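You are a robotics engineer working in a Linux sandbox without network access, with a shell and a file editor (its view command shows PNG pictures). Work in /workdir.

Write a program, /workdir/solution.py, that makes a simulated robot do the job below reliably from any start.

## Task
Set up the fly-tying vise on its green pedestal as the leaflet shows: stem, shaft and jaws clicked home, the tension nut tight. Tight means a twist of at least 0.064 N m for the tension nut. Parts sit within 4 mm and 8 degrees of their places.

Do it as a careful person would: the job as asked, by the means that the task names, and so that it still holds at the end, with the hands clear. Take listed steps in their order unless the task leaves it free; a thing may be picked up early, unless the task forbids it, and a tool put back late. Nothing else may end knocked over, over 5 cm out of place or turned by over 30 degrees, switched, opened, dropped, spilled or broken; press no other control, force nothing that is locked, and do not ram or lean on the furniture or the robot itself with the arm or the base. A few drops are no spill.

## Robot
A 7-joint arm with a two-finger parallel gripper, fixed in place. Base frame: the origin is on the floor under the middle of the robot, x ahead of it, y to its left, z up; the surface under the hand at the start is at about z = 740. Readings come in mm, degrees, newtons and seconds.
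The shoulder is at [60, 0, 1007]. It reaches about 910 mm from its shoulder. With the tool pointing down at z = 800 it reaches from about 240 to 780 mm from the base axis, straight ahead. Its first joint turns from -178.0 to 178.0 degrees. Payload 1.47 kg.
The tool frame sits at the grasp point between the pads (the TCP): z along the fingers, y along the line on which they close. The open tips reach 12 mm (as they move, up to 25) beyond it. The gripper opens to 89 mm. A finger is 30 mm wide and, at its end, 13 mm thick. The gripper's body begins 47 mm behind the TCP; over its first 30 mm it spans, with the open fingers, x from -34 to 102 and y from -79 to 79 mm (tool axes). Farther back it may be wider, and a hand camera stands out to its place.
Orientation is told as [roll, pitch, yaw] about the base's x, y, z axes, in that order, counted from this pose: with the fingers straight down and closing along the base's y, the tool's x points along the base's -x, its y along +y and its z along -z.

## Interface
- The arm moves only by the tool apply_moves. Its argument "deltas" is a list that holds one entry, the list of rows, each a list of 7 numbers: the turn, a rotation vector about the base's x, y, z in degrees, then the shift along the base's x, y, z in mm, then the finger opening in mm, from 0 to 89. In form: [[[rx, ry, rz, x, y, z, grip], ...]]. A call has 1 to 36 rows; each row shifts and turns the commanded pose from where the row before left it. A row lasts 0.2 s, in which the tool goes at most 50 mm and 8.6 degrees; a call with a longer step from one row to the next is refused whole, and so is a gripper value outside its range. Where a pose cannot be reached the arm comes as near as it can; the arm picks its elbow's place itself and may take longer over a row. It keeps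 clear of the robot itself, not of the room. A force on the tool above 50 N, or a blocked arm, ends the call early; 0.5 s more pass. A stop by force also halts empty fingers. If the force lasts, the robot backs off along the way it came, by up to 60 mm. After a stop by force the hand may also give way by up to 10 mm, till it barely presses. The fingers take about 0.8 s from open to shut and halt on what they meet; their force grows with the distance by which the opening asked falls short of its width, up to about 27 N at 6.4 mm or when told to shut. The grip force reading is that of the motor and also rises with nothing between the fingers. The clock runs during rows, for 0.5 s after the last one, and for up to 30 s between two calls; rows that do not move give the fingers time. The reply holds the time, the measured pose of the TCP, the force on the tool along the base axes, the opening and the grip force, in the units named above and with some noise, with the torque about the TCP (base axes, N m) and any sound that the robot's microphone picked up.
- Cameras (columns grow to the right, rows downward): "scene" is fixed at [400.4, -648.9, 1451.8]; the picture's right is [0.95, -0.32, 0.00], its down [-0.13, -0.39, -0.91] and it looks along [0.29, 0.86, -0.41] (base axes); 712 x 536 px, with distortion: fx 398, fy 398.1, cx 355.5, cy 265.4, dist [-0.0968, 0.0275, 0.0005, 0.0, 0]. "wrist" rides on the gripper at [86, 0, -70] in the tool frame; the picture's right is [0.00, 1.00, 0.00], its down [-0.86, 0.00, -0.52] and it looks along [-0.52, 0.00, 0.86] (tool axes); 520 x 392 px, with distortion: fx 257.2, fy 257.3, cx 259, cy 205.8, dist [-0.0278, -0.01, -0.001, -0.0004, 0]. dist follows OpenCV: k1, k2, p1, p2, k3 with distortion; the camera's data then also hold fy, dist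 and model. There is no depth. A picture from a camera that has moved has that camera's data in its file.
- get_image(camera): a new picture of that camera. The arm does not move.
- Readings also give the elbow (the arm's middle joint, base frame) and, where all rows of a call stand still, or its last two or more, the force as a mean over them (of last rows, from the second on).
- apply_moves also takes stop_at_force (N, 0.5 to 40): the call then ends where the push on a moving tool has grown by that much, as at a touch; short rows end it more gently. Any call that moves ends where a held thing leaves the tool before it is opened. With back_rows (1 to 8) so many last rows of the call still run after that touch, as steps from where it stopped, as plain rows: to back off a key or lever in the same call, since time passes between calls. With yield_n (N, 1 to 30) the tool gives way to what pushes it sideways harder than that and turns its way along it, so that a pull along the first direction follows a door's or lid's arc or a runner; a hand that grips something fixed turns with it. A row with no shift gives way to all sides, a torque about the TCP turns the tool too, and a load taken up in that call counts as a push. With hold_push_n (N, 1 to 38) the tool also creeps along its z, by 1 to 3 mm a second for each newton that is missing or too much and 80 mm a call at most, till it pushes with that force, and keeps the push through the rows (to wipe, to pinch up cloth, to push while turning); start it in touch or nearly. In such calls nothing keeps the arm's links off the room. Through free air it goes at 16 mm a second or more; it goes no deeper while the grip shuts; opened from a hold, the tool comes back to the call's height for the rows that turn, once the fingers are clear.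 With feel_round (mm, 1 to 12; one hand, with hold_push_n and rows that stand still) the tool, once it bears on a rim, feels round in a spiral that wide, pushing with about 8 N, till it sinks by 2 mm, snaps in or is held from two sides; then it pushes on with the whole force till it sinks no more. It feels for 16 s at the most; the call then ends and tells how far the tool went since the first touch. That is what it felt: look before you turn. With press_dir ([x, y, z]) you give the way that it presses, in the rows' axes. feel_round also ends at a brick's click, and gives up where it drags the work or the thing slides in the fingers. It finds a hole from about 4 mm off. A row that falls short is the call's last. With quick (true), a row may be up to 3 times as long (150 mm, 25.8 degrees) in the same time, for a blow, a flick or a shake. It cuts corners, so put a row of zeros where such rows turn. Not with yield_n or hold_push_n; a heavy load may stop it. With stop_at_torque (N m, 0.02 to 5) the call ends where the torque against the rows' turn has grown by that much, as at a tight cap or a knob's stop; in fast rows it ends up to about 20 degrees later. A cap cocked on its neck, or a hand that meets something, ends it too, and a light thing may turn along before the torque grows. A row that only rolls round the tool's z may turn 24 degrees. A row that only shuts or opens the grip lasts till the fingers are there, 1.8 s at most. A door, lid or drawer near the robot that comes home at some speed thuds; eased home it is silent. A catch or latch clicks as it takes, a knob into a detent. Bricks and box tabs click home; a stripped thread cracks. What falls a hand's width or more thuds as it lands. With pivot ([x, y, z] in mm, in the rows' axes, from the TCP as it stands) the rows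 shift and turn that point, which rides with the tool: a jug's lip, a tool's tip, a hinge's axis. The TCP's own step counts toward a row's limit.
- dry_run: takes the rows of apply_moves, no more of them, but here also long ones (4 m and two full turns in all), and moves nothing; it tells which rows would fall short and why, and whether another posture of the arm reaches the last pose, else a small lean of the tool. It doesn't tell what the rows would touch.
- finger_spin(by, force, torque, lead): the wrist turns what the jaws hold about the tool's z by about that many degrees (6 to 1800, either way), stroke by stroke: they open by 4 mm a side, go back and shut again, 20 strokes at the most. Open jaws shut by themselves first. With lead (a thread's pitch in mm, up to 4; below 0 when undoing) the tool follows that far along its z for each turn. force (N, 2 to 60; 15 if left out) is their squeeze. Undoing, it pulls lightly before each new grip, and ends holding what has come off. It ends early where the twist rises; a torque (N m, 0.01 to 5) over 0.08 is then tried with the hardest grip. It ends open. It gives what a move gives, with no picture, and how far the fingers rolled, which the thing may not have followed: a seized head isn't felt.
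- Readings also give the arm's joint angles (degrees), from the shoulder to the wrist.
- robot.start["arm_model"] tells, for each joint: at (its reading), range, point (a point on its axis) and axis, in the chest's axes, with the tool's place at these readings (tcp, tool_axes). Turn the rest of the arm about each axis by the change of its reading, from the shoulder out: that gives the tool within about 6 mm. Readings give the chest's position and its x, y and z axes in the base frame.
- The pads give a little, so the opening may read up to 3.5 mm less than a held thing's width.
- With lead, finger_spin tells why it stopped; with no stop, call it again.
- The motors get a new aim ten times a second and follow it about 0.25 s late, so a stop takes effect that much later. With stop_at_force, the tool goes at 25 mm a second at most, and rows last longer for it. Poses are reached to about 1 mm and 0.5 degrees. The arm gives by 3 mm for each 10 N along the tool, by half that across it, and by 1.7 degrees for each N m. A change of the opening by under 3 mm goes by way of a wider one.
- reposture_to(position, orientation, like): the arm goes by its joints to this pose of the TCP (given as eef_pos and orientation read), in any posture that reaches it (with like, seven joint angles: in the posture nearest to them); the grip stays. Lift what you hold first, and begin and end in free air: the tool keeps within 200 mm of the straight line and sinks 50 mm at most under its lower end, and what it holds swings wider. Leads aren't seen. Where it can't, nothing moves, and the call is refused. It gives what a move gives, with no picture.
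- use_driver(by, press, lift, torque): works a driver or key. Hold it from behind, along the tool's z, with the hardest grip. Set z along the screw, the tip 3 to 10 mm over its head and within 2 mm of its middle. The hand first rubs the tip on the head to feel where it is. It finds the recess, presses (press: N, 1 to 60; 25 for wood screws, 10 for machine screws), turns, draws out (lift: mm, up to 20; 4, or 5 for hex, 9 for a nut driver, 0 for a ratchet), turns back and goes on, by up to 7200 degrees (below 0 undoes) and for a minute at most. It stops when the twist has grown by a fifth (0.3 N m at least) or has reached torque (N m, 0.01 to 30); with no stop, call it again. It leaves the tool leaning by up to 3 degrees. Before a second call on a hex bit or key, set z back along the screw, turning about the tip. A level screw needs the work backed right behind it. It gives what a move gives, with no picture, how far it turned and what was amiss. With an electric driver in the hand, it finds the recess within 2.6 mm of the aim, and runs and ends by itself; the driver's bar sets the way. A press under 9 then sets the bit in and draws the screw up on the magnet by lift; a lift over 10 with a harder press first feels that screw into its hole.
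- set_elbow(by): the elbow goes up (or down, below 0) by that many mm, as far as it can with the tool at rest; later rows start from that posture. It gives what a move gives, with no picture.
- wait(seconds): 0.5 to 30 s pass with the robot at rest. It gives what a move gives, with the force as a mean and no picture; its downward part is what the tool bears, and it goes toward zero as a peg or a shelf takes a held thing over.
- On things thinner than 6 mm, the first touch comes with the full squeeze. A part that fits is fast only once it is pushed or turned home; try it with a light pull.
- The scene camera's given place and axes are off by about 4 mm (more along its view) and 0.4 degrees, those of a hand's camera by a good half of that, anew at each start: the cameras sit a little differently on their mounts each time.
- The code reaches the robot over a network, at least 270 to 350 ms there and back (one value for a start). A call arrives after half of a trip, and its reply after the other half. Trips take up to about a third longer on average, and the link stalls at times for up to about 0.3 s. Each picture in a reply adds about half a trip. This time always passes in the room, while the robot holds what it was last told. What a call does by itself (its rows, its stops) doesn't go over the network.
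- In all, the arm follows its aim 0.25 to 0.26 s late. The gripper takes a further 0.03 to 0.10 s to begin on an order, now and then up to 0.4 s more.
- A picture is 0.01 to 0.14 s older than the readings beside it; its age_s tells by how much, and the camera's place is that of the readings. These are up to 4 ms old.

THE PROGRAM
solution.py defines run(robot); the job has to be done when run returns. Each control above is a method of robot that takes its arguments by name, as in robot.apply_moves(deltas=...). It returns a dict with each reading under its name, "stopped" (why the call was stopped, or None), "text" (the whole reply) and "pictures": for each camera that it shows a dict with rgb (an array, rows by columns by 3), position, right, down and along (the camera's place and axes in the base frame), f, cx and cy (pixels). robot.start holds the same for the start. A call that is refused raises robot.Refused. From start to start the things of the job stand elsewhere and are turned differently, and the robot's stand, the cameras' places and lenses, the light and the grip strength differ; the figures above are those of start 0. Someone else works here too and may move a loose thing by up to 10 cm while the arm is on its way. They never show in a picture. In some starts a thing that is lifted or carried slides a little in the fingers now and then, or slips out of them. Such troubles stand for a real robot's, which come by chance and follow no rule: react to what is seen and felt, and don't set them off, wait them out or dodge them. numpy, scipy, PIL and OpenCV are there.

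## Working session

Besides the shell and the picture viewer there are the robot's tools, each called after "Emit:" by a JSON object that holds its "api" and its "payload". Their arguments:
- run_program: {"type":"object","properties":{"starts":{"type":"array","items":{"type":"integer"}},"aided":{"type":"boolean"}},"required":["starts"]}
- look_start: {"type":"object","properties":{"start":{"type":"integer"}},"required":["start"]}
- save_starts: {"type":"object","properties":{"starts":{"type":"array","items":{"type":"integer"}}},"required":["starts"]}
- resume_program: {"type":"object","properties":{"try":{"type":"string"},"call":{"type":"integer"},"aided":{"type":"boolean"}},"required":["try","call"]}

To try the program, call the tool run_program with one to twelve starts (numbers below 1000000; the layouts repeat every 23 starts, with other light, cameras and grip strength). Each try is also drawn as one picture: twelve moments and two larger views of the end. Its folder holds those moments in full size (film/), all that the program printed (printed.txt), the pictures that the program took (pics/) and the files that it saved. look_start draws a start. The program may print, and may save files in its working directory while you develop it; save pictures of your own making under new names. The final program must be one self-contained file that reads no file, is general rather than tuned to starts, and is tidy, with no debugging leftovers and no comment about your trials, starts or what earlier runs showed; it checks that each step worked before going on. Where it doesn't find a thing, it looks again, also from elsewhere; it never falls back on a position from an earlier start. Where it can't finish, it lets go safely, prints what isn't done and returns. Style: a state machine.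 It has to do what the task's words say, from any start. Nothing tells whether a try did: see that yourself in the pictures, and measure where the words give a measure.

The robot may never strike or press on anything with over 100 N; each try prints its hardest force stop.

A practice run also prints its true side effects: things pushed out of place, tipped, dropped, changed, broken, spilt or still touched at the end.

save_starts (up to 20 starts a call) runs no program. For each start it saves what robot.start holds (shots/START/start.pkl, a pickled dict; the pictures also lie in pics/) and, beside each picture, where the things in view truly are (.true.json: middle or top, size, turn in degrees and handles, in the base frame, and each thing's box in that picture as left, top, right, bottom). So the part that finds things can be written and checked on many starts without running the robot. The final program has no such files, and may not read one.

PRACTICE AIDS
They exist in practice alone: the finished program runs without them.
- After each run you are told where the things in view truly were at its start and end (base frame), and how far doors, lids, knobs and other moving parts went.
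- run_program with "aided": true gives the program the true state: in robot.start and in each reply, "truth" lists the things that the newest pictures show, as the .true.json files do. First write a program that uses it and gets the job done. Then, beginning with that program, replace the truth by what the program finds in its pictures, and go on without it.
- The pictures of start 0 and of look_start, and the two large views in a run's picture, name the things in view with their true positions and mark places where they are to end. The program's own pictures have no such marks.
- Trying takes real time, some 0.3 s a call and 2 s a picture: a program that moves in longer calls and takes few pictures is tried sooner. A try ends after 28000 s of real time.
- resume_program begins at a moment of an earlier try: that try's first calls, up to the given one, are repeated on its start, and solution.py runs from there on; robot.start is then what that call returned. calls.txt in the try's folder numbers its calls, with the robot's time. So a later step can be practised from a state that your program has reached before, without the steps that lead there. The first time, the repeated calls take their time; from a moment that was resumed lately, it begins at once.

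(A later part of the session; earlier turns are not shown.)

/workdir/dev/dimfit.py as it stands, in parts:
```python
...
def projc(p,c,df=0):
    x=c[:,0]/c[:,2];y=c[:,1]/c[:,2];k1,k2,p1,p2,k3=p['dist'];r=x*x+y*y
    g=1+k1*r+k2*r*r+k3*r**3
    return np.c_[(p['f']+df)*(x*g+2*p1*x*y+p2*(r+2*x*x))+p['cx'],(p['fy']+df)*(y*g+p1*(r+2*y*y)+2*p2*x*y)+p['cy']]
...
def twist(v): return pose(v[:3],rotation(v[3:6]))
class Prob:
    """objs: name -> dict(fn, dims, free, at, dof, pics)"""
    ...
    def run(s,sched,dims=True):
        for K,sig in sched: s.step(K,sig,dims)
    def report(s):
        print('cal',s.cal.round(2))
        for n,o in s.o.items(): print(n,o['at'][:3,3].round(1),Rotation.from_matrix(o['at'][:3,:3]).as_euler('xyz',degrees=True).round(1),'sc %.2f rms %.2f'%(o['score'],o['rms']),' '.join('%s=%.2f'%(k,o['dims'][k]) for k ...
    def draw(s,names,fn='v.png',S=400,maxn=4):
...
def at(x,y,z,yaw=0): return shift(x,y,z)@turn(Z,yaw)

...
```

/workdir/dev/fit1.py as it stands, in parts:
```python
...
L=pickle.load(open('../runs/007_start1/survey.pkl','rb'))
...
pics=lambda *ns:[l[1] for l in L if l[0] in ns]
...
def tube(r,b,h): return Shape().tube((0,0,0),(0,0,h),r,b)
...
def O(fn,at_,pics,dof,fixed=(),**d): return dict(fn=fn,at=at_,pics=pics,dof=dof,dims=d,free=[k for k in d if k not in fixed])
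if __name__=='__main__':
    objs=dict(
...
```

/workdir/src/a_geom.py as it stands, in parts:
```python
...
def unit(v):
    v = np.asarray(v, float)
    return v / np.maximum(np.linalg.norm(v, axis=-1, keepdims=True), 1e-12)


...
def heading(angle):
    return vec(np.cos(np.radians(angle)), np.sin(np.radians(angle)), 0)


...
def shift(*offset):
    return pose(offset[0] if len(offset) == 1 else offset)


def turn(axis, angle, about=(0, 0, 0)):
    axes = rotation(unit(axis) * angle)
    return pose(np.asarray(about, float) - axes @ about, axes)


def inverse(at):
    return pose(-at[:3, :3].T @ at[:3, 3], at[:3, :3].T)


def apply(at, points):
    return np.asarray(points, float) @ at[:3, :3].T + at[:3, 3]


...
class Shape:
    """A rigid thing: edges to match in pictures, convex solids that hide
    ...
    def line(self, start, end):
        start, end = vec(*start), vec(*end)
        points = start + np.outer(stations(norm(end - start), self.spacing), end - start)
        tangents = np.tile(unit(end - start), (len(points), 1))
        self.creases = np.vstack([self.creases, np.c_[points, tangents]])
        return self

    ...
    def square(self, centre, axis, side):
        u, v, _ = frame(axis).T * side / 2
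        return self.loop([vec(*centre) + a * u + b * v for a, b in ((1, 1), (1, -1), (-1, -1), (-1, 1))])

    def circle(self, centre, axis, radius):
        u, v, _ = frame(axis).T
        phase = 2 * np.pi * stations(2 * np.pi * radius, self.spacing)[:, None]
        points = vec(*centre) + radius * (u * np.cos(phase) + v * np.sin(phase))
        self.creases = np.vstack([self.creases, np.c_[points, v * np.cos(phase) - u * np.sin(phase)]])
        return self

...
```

View /workdir/dev/v.png

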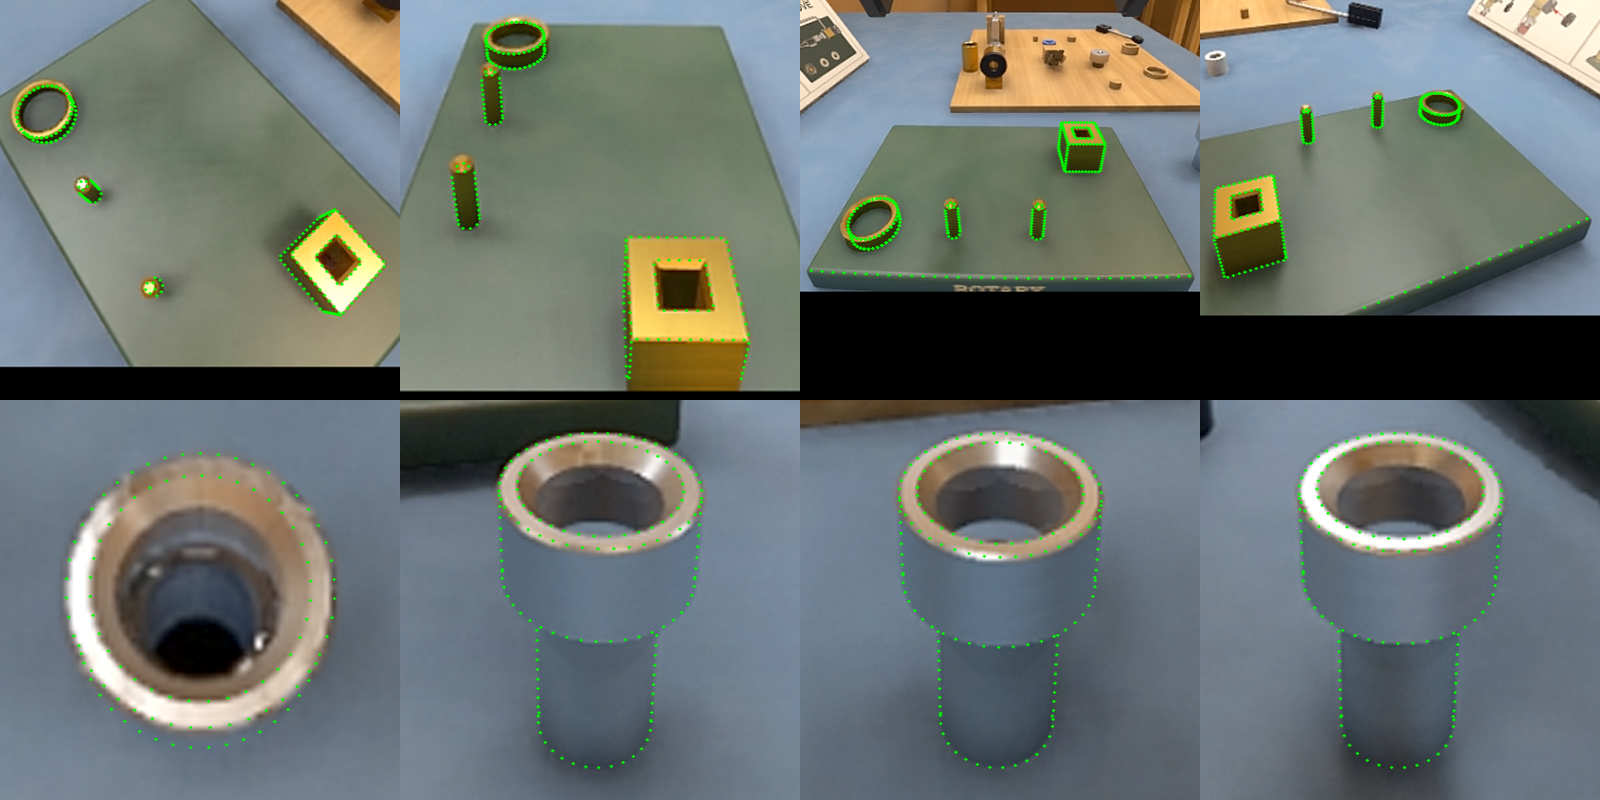

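```bash
cd /workdir/dev; cat > orth.py <<'E'
from fit1 import *
cal=np.array([1.87,-.84,-1.3,-.2,-.22,.13,0])
def orth(i,o,ex,ey,xr,yr,s,step=10):
    p=L[i][1]; C=inverse(p['cam']@twist(cal))
    u,v=np.meshgrid(np.arange(xr[0],xr[1],1/s),np.arange(yr[1],yr[0],-1/s))
    W=np.asarray(o,float)+u[...,None]*ex+v[...,None]*ey
    uv=projc(p,apply(C,W.reshape(-1,3))).reshape(u.shape+(2,)).astype(np.float32)
    im=cv2.remap(p['rgb'][:,:,::-1].copy(),uv[...,0],uv[...,1],cv2.INTER_CUBIC); im=(255*(im/255.)**.6).astype(np.uint8)
    for x in range(int(np.ceil(xr[0]/step))*step,xr[1],step):
        cv2.putText(im,str(x),(int((x-xr[0])*s)-6,12),0,.4,(0,0,0))
        for y in range(int(np.ceil(yr[0]/step))*step,yr[1],step):
            cv2.drawMarker(im,(int((x-xr[0])*s),int((yr[1]-y)*s)),(0,255,0),0,5); cv2.putText(im,str(y),(0,int((yr[1]-y)*s)+4),0,.4,(0,0,0))
    return im
def grid(rows,fn='v.png'):
    out=[]
    for r in rows:
        h=max(i.shape[0] for i in r); out.append(np.hstack([np.pad(i,((0,h-i.shape[0]),(0,4),(0,0))) for i in r]))
    w=max(i.shape[1] for i in out); cv2.imwrite(fn,np.vstack([np.pad(i,((0,4),(0,w-i.shape[1]),(0,0))) for i in out]))
if __name__=='__main__':
    e=heading(-44); n=heading(46)
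    o=at(640,62,748)[:3,3]
    grid([[orth(13,(740,58,748),e,Z,(-50,50),(-10,55),6),orth(10,(647,148,748),e,Z,(-25,25),(-10,55),6),orth(22,(623,74,748),e,Z,(-45,55),(-10,55),6)],
    [orth(46,(341,209,740),heading(-32),Z,(-90,90),(-10,105),3.5),orth(63,(243,582,748),heading(-10),Z,(-25,25),(-10,160),2.4),orth(50,(401,468,757),heading(-174),heading(-84),(-75,75),(-45,45),3.5),orth(25,(632,-114,754),heading(-5),heading(85),(-20,20),(-50,50),4)]])
E
python3 orth.py
```

```text
(no output)
```

View /workdir/dev/v.png

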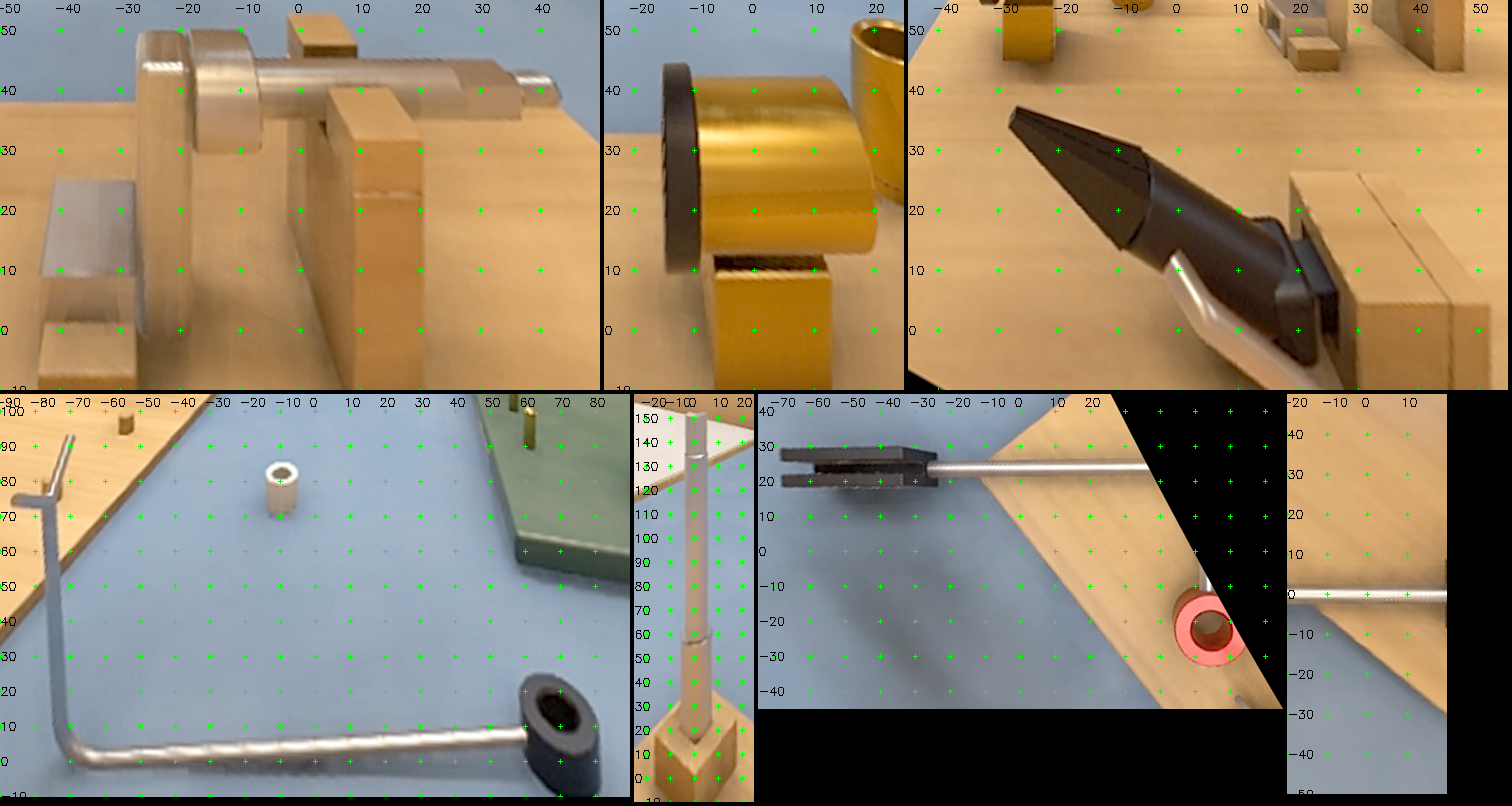

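```bash
cd /workdir/dev; cat > fit4.py <<'E'
from fit1 import *
def span(m,x0,x1,w,z0,z1,**k): return m.box(((x0+x1)/2,0,(z0+z1)/2),(x1-x0,w,z1-z0),**k)
def shaft(s0,s1,sw,sz,hole,b1,bw,bt,c0,cr,r,q0,q1,qw,t1,tr):
    m=Shape(); span(m,s0,s1,sw,sz-sw/2,sz+sw/2).square((s0,0,sz),X,hole); span(m,s1,b1,bw,sz-5,bt)
    m.rod((c0,0,0),(0,0,0),cr,rims='se').rod((0,0,0),(q0,0,0),r,rims='e'); span(m,q0,q1,qw,-qw/2,qw/2).rod((q1,0,0),(t1,0,0),tr)
    return m
def head(f0,f1,fr,fb,b1,r,bb,w,zt,zb):
    m=Shape().rod((f0,0,0),(f1,0,0),fr,rims='se').circle((f0,0,0),X,fb).rod((f1,0,0),(b1,0,0),r,rims='se').circle((b1,0,0),X,bb)
    return span(m,-w/2,w/2,w,zb,zt)
def jaw(s,sw,tw,bx,bz,ex,ez,r,tx,tz,pw,ph):
    m=Shape(); span(m,-s,0,sw,-sw/2,sw/2); span(m,0,4,tw,-tw/2,tw/2)
    m.rod((bx,0,0),(ex,0,ez),r,rims='e'); a=unit(vec(tx-ex,0,tz-ez)); u=np.cross(a,Y)
    m.rod((ex,0,ez),(tx,0,tz),4.5,.7,edges=False)
    for i in(-1,1):
        for j in(-1,1): m.line(vec(ex,0,ez)+i*pw*Y+j*ph*u,vec(tx,0,tz)+i*1*Y+j*1.2*u)
    return m
def crank(w,t,hole,r,k0,k1,k2,k3,kr,ke):
    m=Shape().box((0,0,0),(t,w,w)).square((t/2,0,0),X,hole).square((-t/2,0,0),X,hole).rod((0,0,w/2),(0,0,k0),r)
    return m.rod((0,0,k0),(0,0,k1),ke,kr).rod((0,0,k1),(0,0,k2),kr).rod((0,0,k2),(0,0,k3),kr,ke)
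def cradle(R,b,h,r,zr,L,top,fy,fz):
    m=Shape().tube((0,0,0),(0,0,h),R,b); m.spacing=3
    m.rod((-R,0,zr),(-L+10,0,zr),r).rod((-L,0,zr+10),(-L,0,top),r)
    for s in(-1,1): m.rod((-L,0,top),(-L,s*fy,fz),r*.9)
    return m
def arm(R,b,h,r,zr,y,c0,c1,cw,z0,z1,slot):
    m=Shape().tube((0,0,0),(0,0,h),R,b); m.spacing=2
    m.rod((0,R,zr),(0,y-10,zr),r).rod((-10,y,zr),(c0,y,zr),r).box(((c0+c1)/2,y,(z0+z1)/2),(c0-c1,cw,z1-z0))
    for s in(-1,1): m.line((c0,y+s*slot/2,z1),(c1,y+s*slot/2,z1))
    return m
def plate(w,t,h): return Shape(3).box((0,0,h/2),(w,t,h)).box((0,0,6),(62,12,12),edges=False)
def stem(r0,z1,r1,z2,q,z3,bw,bh):
    m=Shape(2).box((0,0,bh/2),(bw,bw,bh)).rod((0,0,bh),(0,0,z1),r0,rims='e').rod((0,0,z1),(0,0,z2),r1,rims='e'); m.spacing=1
    return m.box((0,0,(z2+z3)/2),(q,q,z3-z2))
e=heading(-44); A=[0,1,2,3,4,5]
objs=dict(
ped=O(ped,at(545.4,237,741,-135.1),pics('ped','sock'),[0,1,2,5],('L','W'),h=16,sx=50,sy=18,s=21.6,top=37.5,hole=10.7,p1=18,p2=-22,py=-33.4,pr=2.8,ph=33.7,rx=-61.5,ry=-32.5,ro=13,ri=10,rh=22.5,L=167.5,W=106),
collar=O(tube,at(60.4,395.2,740.4),pics('collar'),[0,1,2],r=10.6,b=5.6,h=9.7),
nut=O(tube,at(597.4,22.7,757.6),pics('nut'),[0,1,2],r=10.6,b=3.8,h=9.9),
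shaft=O(shaft,at(*(vec(740,58,785.5)-8*e),-44),pics('shaft'),A,s0=-34,s1=-19,sw=14,sz=-30.5,hole=9,b1=-11,bw=10,bt=6,c0=-10,cr=8,r=4,q0=32,q1=42,qw=5.7,t1=50,tr=2.5),
head=O(head,at(*(vec(647,148,777.5)+1.5*e),-44),pics('head'),[0,1,2,5],f0=-16,f1=-12,fr=12.5,fb=5,b1=13.5,r=11,bb=5,w=17,zt=-10,zb=-29.5),
jaw=O(jaw,at(*(vec(623,74,757)+17*e),-44),pics('jaw'),A,('bz',),s=6,sw=12,tw=7.5,bx=-3,bz=0,ex=-23,ez=13,r=6.3,tx=-44,tz=26,pw=4.5,ph=5),
crank=O(crank,at(632,-114,754,-5)@shift(-29.5,0,0)@turn(Y,94),pics('crank'),A,w=18,t=11,hole=7,r=2.3,k0=50,k1=56,k2=62,k3=68,kr=6.5,ke=4),
cradle=O(cradle,at(*(vec(341,209,740)+69.5*heading(-32)),-32)@turn(Y,-2.5),pics('cradle'),A,R=10,b=5.5,h=13,r=2,zr=7,L=141,top=83,fy=14,fz=92),
arm=O(arm,at(*(vec(401,468,755)+54*heading(-174)-21.5*heading(-84)),-174)@turn(Y,-6)@shift(0,0,-6),pics('arm'),A,R=10,b=5.5,h=13,r=2.5,zr=7,y=45,c0=-82,c1=-117,cw=11,z0=3,z1=22,slot=4),
plate=O(plate,at(303,535,748,-46),pics('plate'),[0,1,3,5],w=84,t=2.4,h=62),
stem=O(stem,at(243,582,748,-46),pics('stemtop','stemlow'),[0,1,3,4,5],r0=6.3,z1=60,r1=4.7,z2=136,q=6.7,z3=150.5,bw=22,bh=20),
)
if __name__=='__main__':
    P=Prob(objs,np.array([1.87,-.84,-1.3,-.2,-.22,.13,0]),False); P.run([(10,4),(8,3),(6,2)],False); P.run([(6,2),(5,1.6),(4,1.3),(4,1)]); P.fitcal=True; P.run([(3,.8)]*3); P.report()
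    P.draw(['shaft','head','jaw'],S=380); P.draw(['crank','cradle','arm'],'v2.png',S=380)
    pickle.dump(({n:(o['at'],o['dims']) for n,o in objs.items()},P.cal),open('fit4.pkl','wb'))
E
python3 fit4.py
```

```text
cal [ 1.57 -0.82 -1.43 -0.13 -0.1   0.13  0.  ]
ped [545.3 237.  741.4] [   0.    0. -135.] sc 0.75 rms 0.49 h=16.19 sx=49.69 sy=17.97 s=21.65 top=37.06 hole=10.70 p1=17.77 p2=-22.06 py=-33.56 pr=2.87 ph=33.30 rx=-62.70 ry=-31.43 ro=12.67 ri=9.88 rh=23.04
collar [ 60.4 395.1 740.2] [0. 0. 0.] sc 0.84 rms 0.37 r=10.69 b=5.65 h=9.74
nut [597.4  22.6 757.4] [0. 0. 0.] sc 0.66 rms 0.49 r=10.68 b=3.80 h=9.90
shaft [734.1  63.9 785.9] [  0.6   0.6 -44.3] sc 0.44 rms 0.69 s0=-33.53 s1=-18.90 sw=14.71 sz=-30.41 hole=9.00 b1=-9.79 bw=8.03 bt=7.37 c0=-9.74 cr=7.68 r=3.86 q0=34.28 q1=43.35 qw=5.61 t1=50.00 tr=2.32
head [647.7 147.1 777.6] [  0.   0. -44.] sc 0.71 rms 0.55 f0=-15.62 f1=-10.96 fr=12.78 fb=3.50 b1=13.67 r=10.84 bb=5.53 w=16.80 zt=-9.45 zb=-28.52
jaw [636.9  60.2 756.3] [  0.3  -1.1 -44. ] sc 0.56 rms 0.67 s=5.86 sw=10.63 tw=10.61 bx=-4.08 ex=-26.43 ez=15.16 r=5.85 tx=-45.75 tz=28.44 pw=4.46 ph=4.25
crank [ 603.2 -110.7  752.2] [-115.9   82.4 -121.4] sc 0.34 rms 0.80 w=14.82 t=6.46 hole=8.75 r=-0.01 k0=52.45 k1=53.35 k2=61.52 k3=70.33 kr=5.83 ke=6.36
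cradle [400.5 172.  740.9] [  0.1  -3.2 -31.7] sc 0.65 rms 0.69 R=9.76 b=5.22 h=13.19 r=1.29 zr=7.69 L=142.09 top=81.31 fy=13.94 fz=92.08
arm [344.3 481.8 749.8] [   3.1   -6.3 -173.7] sc 0.67 rms 0.61 R=9.85 b=5.70 h=13.40 r=1.81 zr=5.55 y=45.38 c0=-81.82 c1=-116.94 cw=10.56 z0=1.60 z1=21.96 slot=3.73
plate [302.5 535.2 748. ] [ -0.    0.  -45.9] sc 0.67 rms 0.54 w=84.69 t=0.00 h=63.74
stem [243.4 581.7 748. ] [  0.    0.  -45.6] sc 0.69 rms 0.46 r0=6.30 z1=60.60 r1=4.66 z2=135.47 q=6.39 z3=151.47 bw=23.72 bh=21.07
```

View /workdir/dev/v.png

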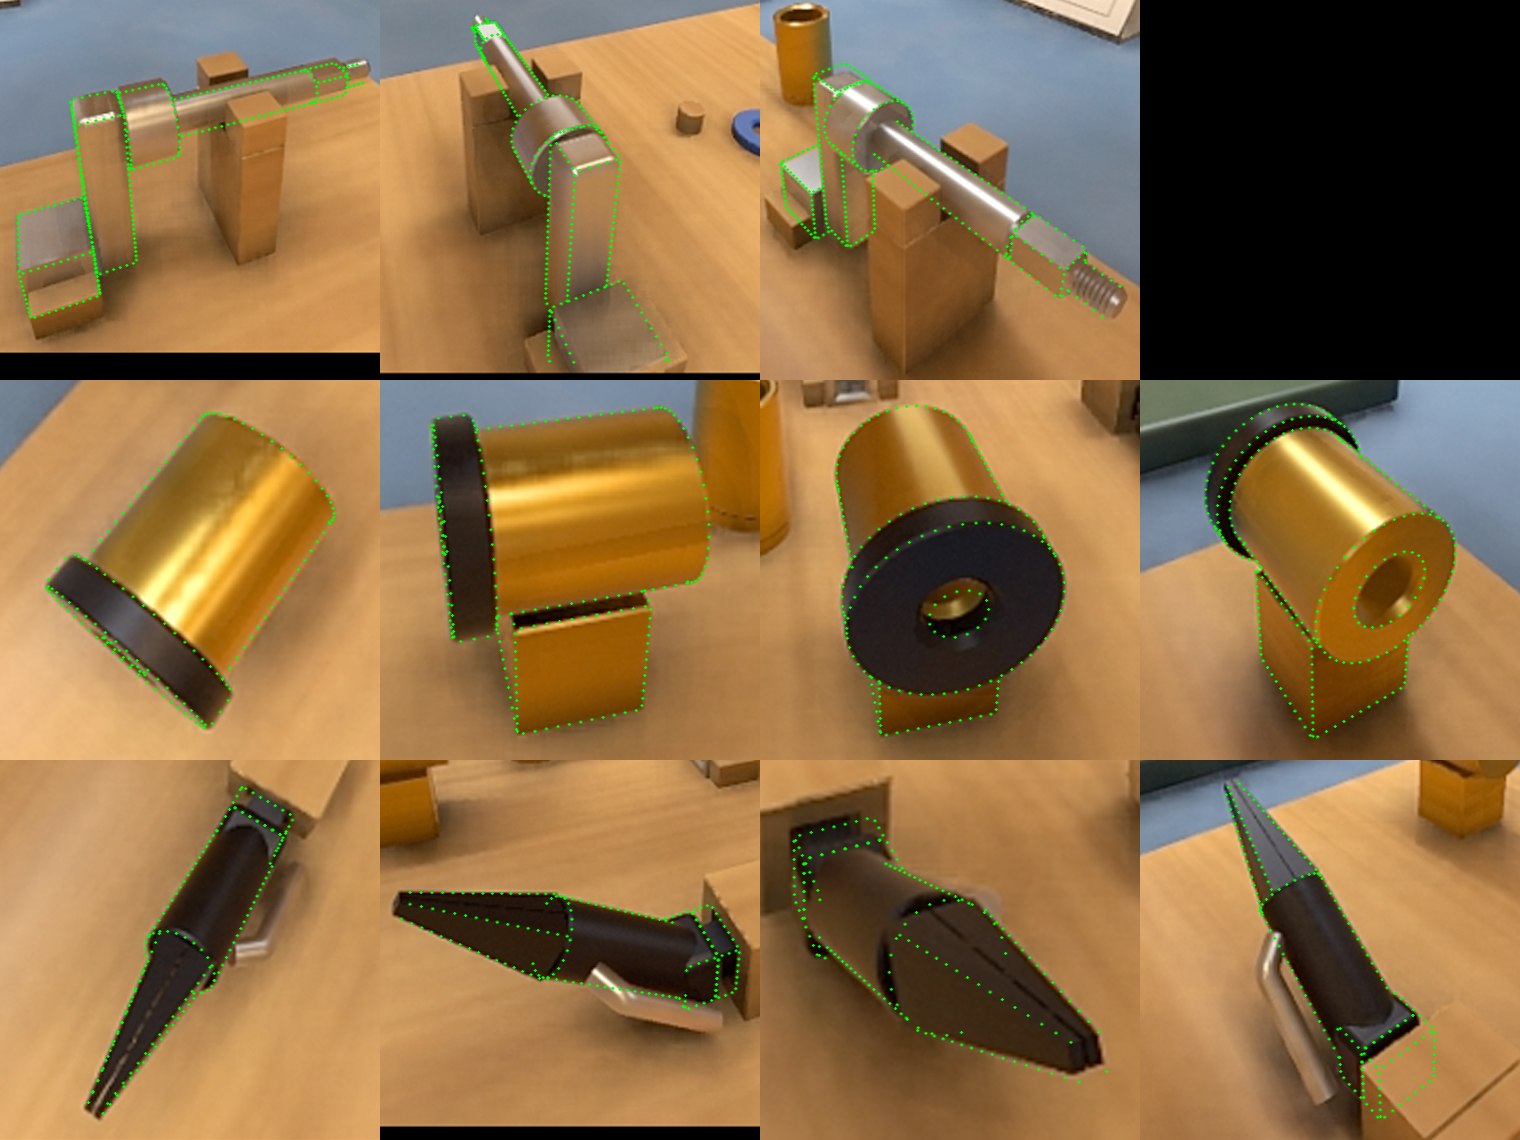

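View /workdir/dev/v2.png

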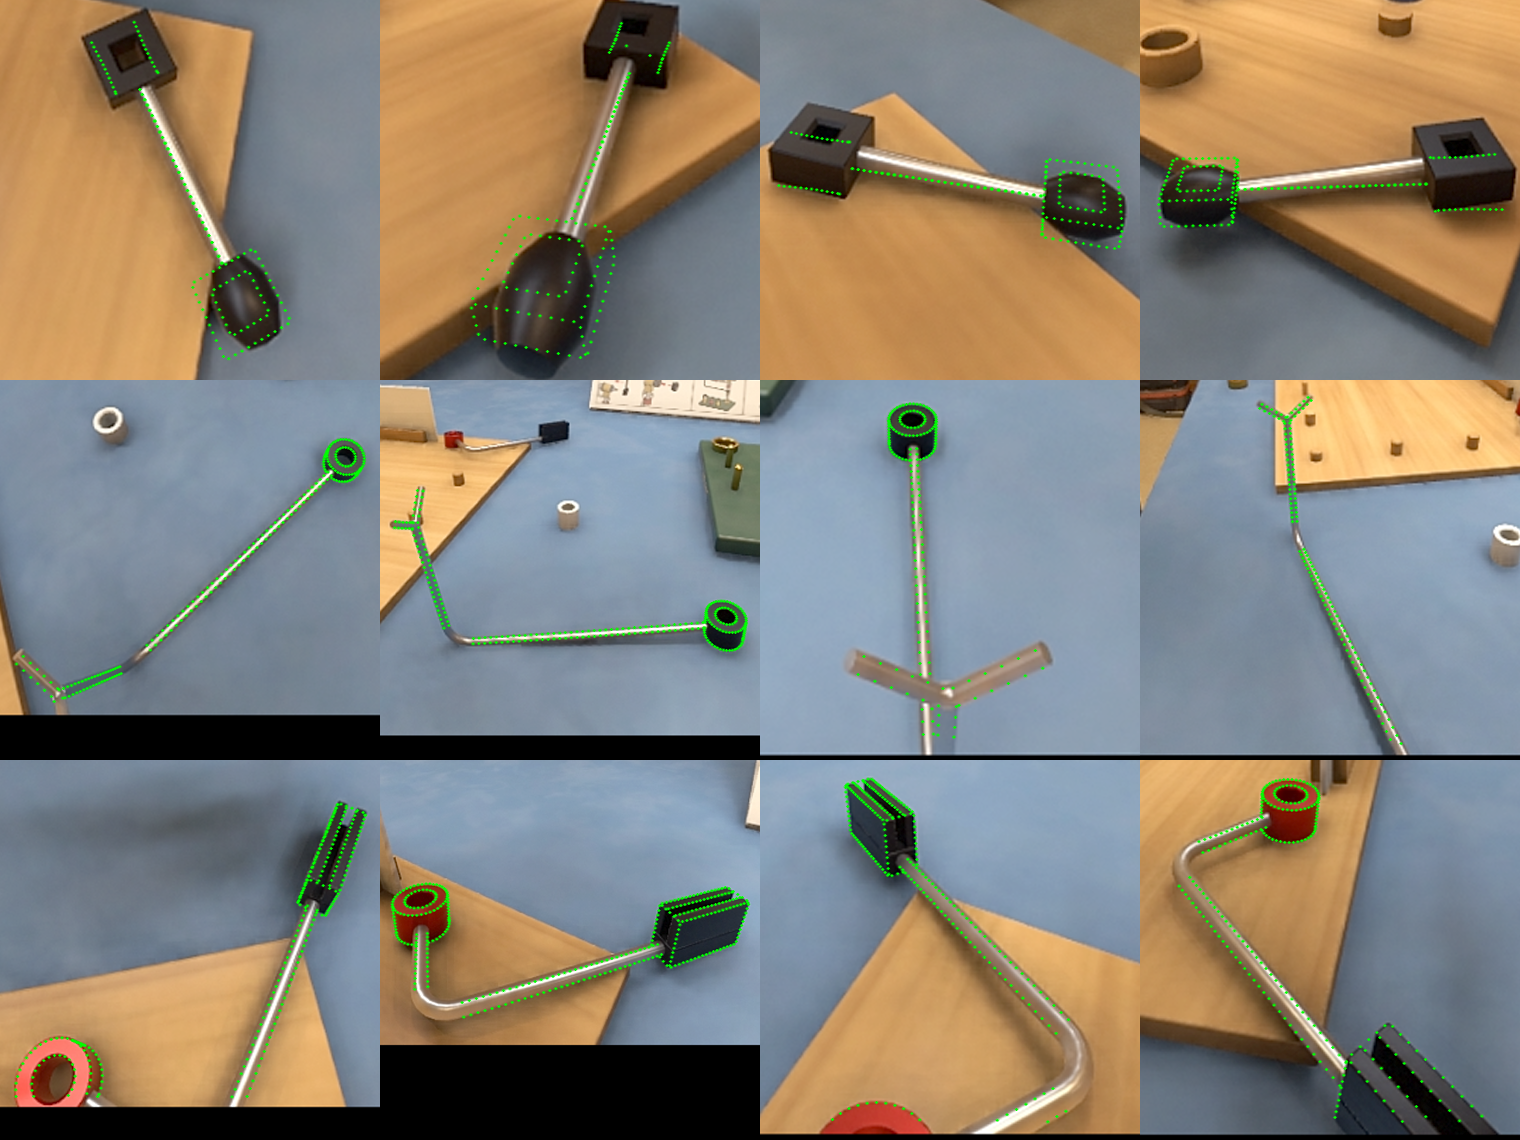

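```bash
cd /workdir; ls; ls dev src runs; cat src/a_geom.py
```

```text
dev
pics
runs
shots
solution.py
src
start0
dev:
base.py
cal1.npy
dimfit.py
fit1.py
fit2.py
fit3.py
fit4.pkl
fit4.py
kin.py
lib.py
m_scene0.png
m_scene1.png
m_wrist0.png
m_wrist1.png
mont.py
noise.py
orth.py
showsurvey.py
tab.py
v.png
v2.png

runs:
002_start1
004_start1
005_start1
006_start1
007_start1
008_start1
009_start1
010_start1
011_start1
012_start1

src:
a_geom.py
import cv2
import numpy as np
from scipy.spatial.transform import Rotation

# ---------------------------------------------------------------------------
# Geometry. Lengths are in mm, angles in degrees, poses are 4 x 4 matrices.
# ---------------------------------------------------------------------------

X, Y, Z = np.eye(3)


def vec(*values):
    return np.array(values, float)


def norm(v):
    return float(np.linalg.norm(v))


def unit(v):
    v = np.asarray(v, float)
    return v / np.maximum(np.linalg.norm(v, axis=-1, keepdims=True), 1e-12)


def wrap(angle):
    return (angle + 180.0) % 360.0 - 180.0


def heading(angle):
    return vec(np.cos(np.radians(angle)), np.sin(np.radians(angle)), 0)


def bearing(v):
    return float(np.degrees(np.arctan2(v[1], v[0])))


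def angle_between(a, b):
    return float(np.degrees(np.arccos(np.clip(unit(a) @ unit(b), -1, 1))))


def rotation(rotvec):
    return cv2.Rodrigues(np.radians(np.asarray(rotvec, float)))[0]


def rotvec(matrix):
    return np.degrees(Rotation.from_matrix(matrix[:3, :3]).as_rotvec())


def pose(position=(0, 0, 0), axes=None):
    result = np.eye(4)
    result[:3, 3] = position
    if axes is not None:
        result[:3, :3] = axes
    return result


def shift(*offset):
    return pose(offset[0] if len(offset) == 1 else offset)


def turn(axis, angle, about=(0, 0, 0)):
    axes = rotation(unit(axis) * angle)
    return pose(np.asarray(about, float) - axes @ about, axes)


def inverse(at):
    return pose(-at[:3, :3].T @ at[:3, 3], at[:3, :3].T)


def apply(at, points):
    return np.asarray(points, float) @ at[:3, :3].T + at[:3, 3]


def frame(z_axis, x_hint=None):
    """Axes with the given z, and with x as near to the hint as can be."""
    z_axis = unit(z_axis)
    if x_hint is None:
        x_hint = X if abs(z_axis[0]) < 0.9 else Y
    x_axis = unit(x_hint - z_axis * (z_axis @ x_hint))
    return np.array([x_axis, np.cross(z_axis, x_axis), z_axis]).T


def blend(first, second, share):
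    axes = rotation(rotvec(second @ inverse(first)) * share) @ first[:3, :3]
    return pose(first[:3, 3] * (1 - share) + second[:3, 3] * share, axes)


def gap(first, second):
    """Distance and angle between two poses."""
    return norm(first[:3, 3] - second[:3, 3]), norm(rotvec(second @ inverse(first)))


def stations(length, spacing):
    count = max(1, int(length / spacing + 0.637))
    return (np.arange(count) + 0.5) / count


class Shape:
    """A rigid thing: edges to match in pictures, convex solids that hide
    them, and points on its surface for keeping clear of it."""

    def __init__(self, spacing=1.5):
        self.spacing = spacing
        self.creases = np.zeros((0, 6))    # point, tangent
        self.rounds = np.zeros((0, 8))     # centre, axis, radius, slope
        self.solids = []                   # planes as rows [normal, offset]
        self.cloud = np.zeros((0, 3))

    def line(self, start, end):
        start, end = vec(*start), vec(*end)
        points = start + np.outer(stations(norm(end - start), self.spacing), end - start)
        tangents = np.tile(unit(end - start), (len(points), 1))
        self.creases = np.vstack([self.creases, np.c_[points, tangents]])
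        return self

    def loop(self, corners):
        for k, corner in enumerate(corners):
            self.line(corners[k - 1], corner)
        return self

    def square(self, centre, axis, side):
        u, v, _ = frame(axis).T * side / 2
        return self.loop([vec(*centre) + a * u + b * v for a, b in ((1, 1), (1, -1), (-1, -1), (-1, 1))])

    def circle(self, centre, axis, radius):
        u, v, _ = frame(axis).T
        phase = 2 * np.pi * stations(2 * np.pi * radius, self.spacing)[:, None]
        points = vec(*centre) + radius * (u * np.cos(phase) + v * np.sin(phase))
        self.creases = np.vstack([self.creases, np.c_[points, v * np.cos(phase) - u * np.sin(phase)]])
        return self

    def box(self, centre, size, edges=True, at=np.eye(4)):
        centre, half, axes = apply(at, centre), vec(*size) / 2, at[:3, :3].T
        normals = np.vstack([axes, -axes])
        self.solids.append(np.c_[normals, normals @ centre + np.r_[half, half]])
        grid = np.stack(np.meshgrid(*[np.linspace(-h, h, int(h / 3) + 2) for h in half]), -1).reshape(-1, 3)
        grid = grid[(np.abs(grid) > half - 1e-6).any(1)]
        self.cloud = np.vstack([self.cloud, centre + grid @ axes])
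        u = axes * half[:, None]
        for k in range(3 if edges else 0):
            for a, b in ((1, 1), (1, -1), (-1, -1), (-1, 1)):
                middle = centre + a * u[k - 1] + b * u[k - 2]
                self.line(middle - u[k], middle + u[k])
        return self

    def rod(self, start, end, radius, end_radius=None, rims="", edges=True):
        """A cylinder or cone; rims names its sharp ends, 's' and 'e'."""
        start, end = vec(*start), vec(*end)
        end_radius = radius if end_radius is None else end_radius
        length, axis = norm(end - start), unit(end - start)
        slope = (end_radius - radius) / length
        if edges:
            along = stations(length, self.spacing) * length
            rows = np.c_[start + np.outer(along, axis), np.tile(axis, (len(along), 1)),
                         radius + slope * along, np.full(len(along), slope)]
            self.rounds = np.vstack([self.rounds, rows])
        u, v, _ = frame(axis).T
        phase = np.arange(16)[:, None] * np.pi / 8
        spokes = u * np.cos(phase) + v * np.sin(phase)
        normals = unit(spokes - slope * axis)
        sides = np.c_[normals, (normals * (start + 0.98 * radius * spokes)).sum(1)]
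        self.solids.append(np.vstack([sides, np.r_[axis, axis @ end], np.r_[-axis, -axis @ start]]))
        for s in np.linspace(0, length, int(length / 6) + 2):
            ring = spokes[::2 if radius > 3 else 4] * (radius + slope * s)
            self.cloud = np.vstack([self.cloud, start + axis * s + ring])
        if "s" in rims:
            self.circle(start, axis, radius)
        if "e" in rims:
            self.circle(end, axis, end_radius)
        return self

    def tube(self, start, end, radius, bore):
        self.rod(start, end, radius, rims="se")
        axis = vec(*end) - start
        return self.circle(start, axis, bore).circle(end, axis, bore)

    def add(self, other, at=np.eye(4)):
        axes = at[:3, :3]
        self.creases = np.vstack([self.creases, np.c_[apply(at, other.creases[:, :3]), other.creases[:, 3:] @ axes.T]])
        self.rounds = np.vstack([self.rounds, np.c_[apply(at, other.rounds[:, :3]), other.rounds[:, 3:6] @ axes.T,
                                                    other.rounds[:, 6:]]])
        for planes in other.solids:
            normals = planes[:, :3] @ axes.T
            self.solids.append(np.c_[normals, planes[:, 3] + normals @ at[:3, 3]])
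        self.cloud = np.vstack([self.cloud, apply(at, other.cloud)])
        return self

    def edges(self, eye):
        """Points and tangents of the creases and of the outlines seen from eye."""
        centre, axis = self.rounds[:, :3], self.rounds[:, 3:6]
        radius, slope = self.rounds[:, 6:7], self.rounds[:, 7:8]
        along = ((eye - centre) * axis).sum(1, keepdims=True)
        across = eye - centre - along * axis
        cos = (radius + slope * along) / np.maximum(np.linalg.norm(across, axis=1, keepdims=True), 1e-6)
        exists = np.abs(cos[:, 0]) < 0.9
        cos = np.clip(cos, -1, 1)
        u = unit(across)
        v = np.cross(axis, u) * np.sqrt(1 - cos ** 2)
        spokes = [u * cos + v, u * cos - v]
        points = np.vstack([self.creases[:, :3]] + [centre + radius * s for s in spokes])
        tangents = np.vstack([self.creases[:, 3:]] + [unit(axis + slope * s) for s in spokes])
        return points, tangents, np.r_[np.ones(len(self.creases), bool), exists, exists]

    def hides(self, points, eye, grow=-0.1):
        """Which of the points the solids hide from eye."""
        hidden = np.zeros(len(points), bool)
        for planes in self.solids:
            outside = points @ planes[:, :3].T - planes[:, 3] - grow
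            rate = (planes[:, :3] @ eye - planes[:, 3] - grow) - outside
            crossing = -outside / np.where(np.abs(rate) < 1e-9, 1e-9, rate)
            enters = np.where(rate < -1e-9, crossing, 0).max(1)
            leaves = np.where(rate >= -1e-9, crossing, 1).min(1)
            hidden |= np.maximum(enters, 0) < np.minimum(leaves, 1)
        return hidden

    def distance(self, points):
        """A lower bound on how far each point is outside the solids."""
        result = np.full(len(points), 1e6)
        for planes in self.solids:
            result = np.minimum(result, (points @ planes[:, :3].T - planes[:, 3]).max(1))
        return result
```

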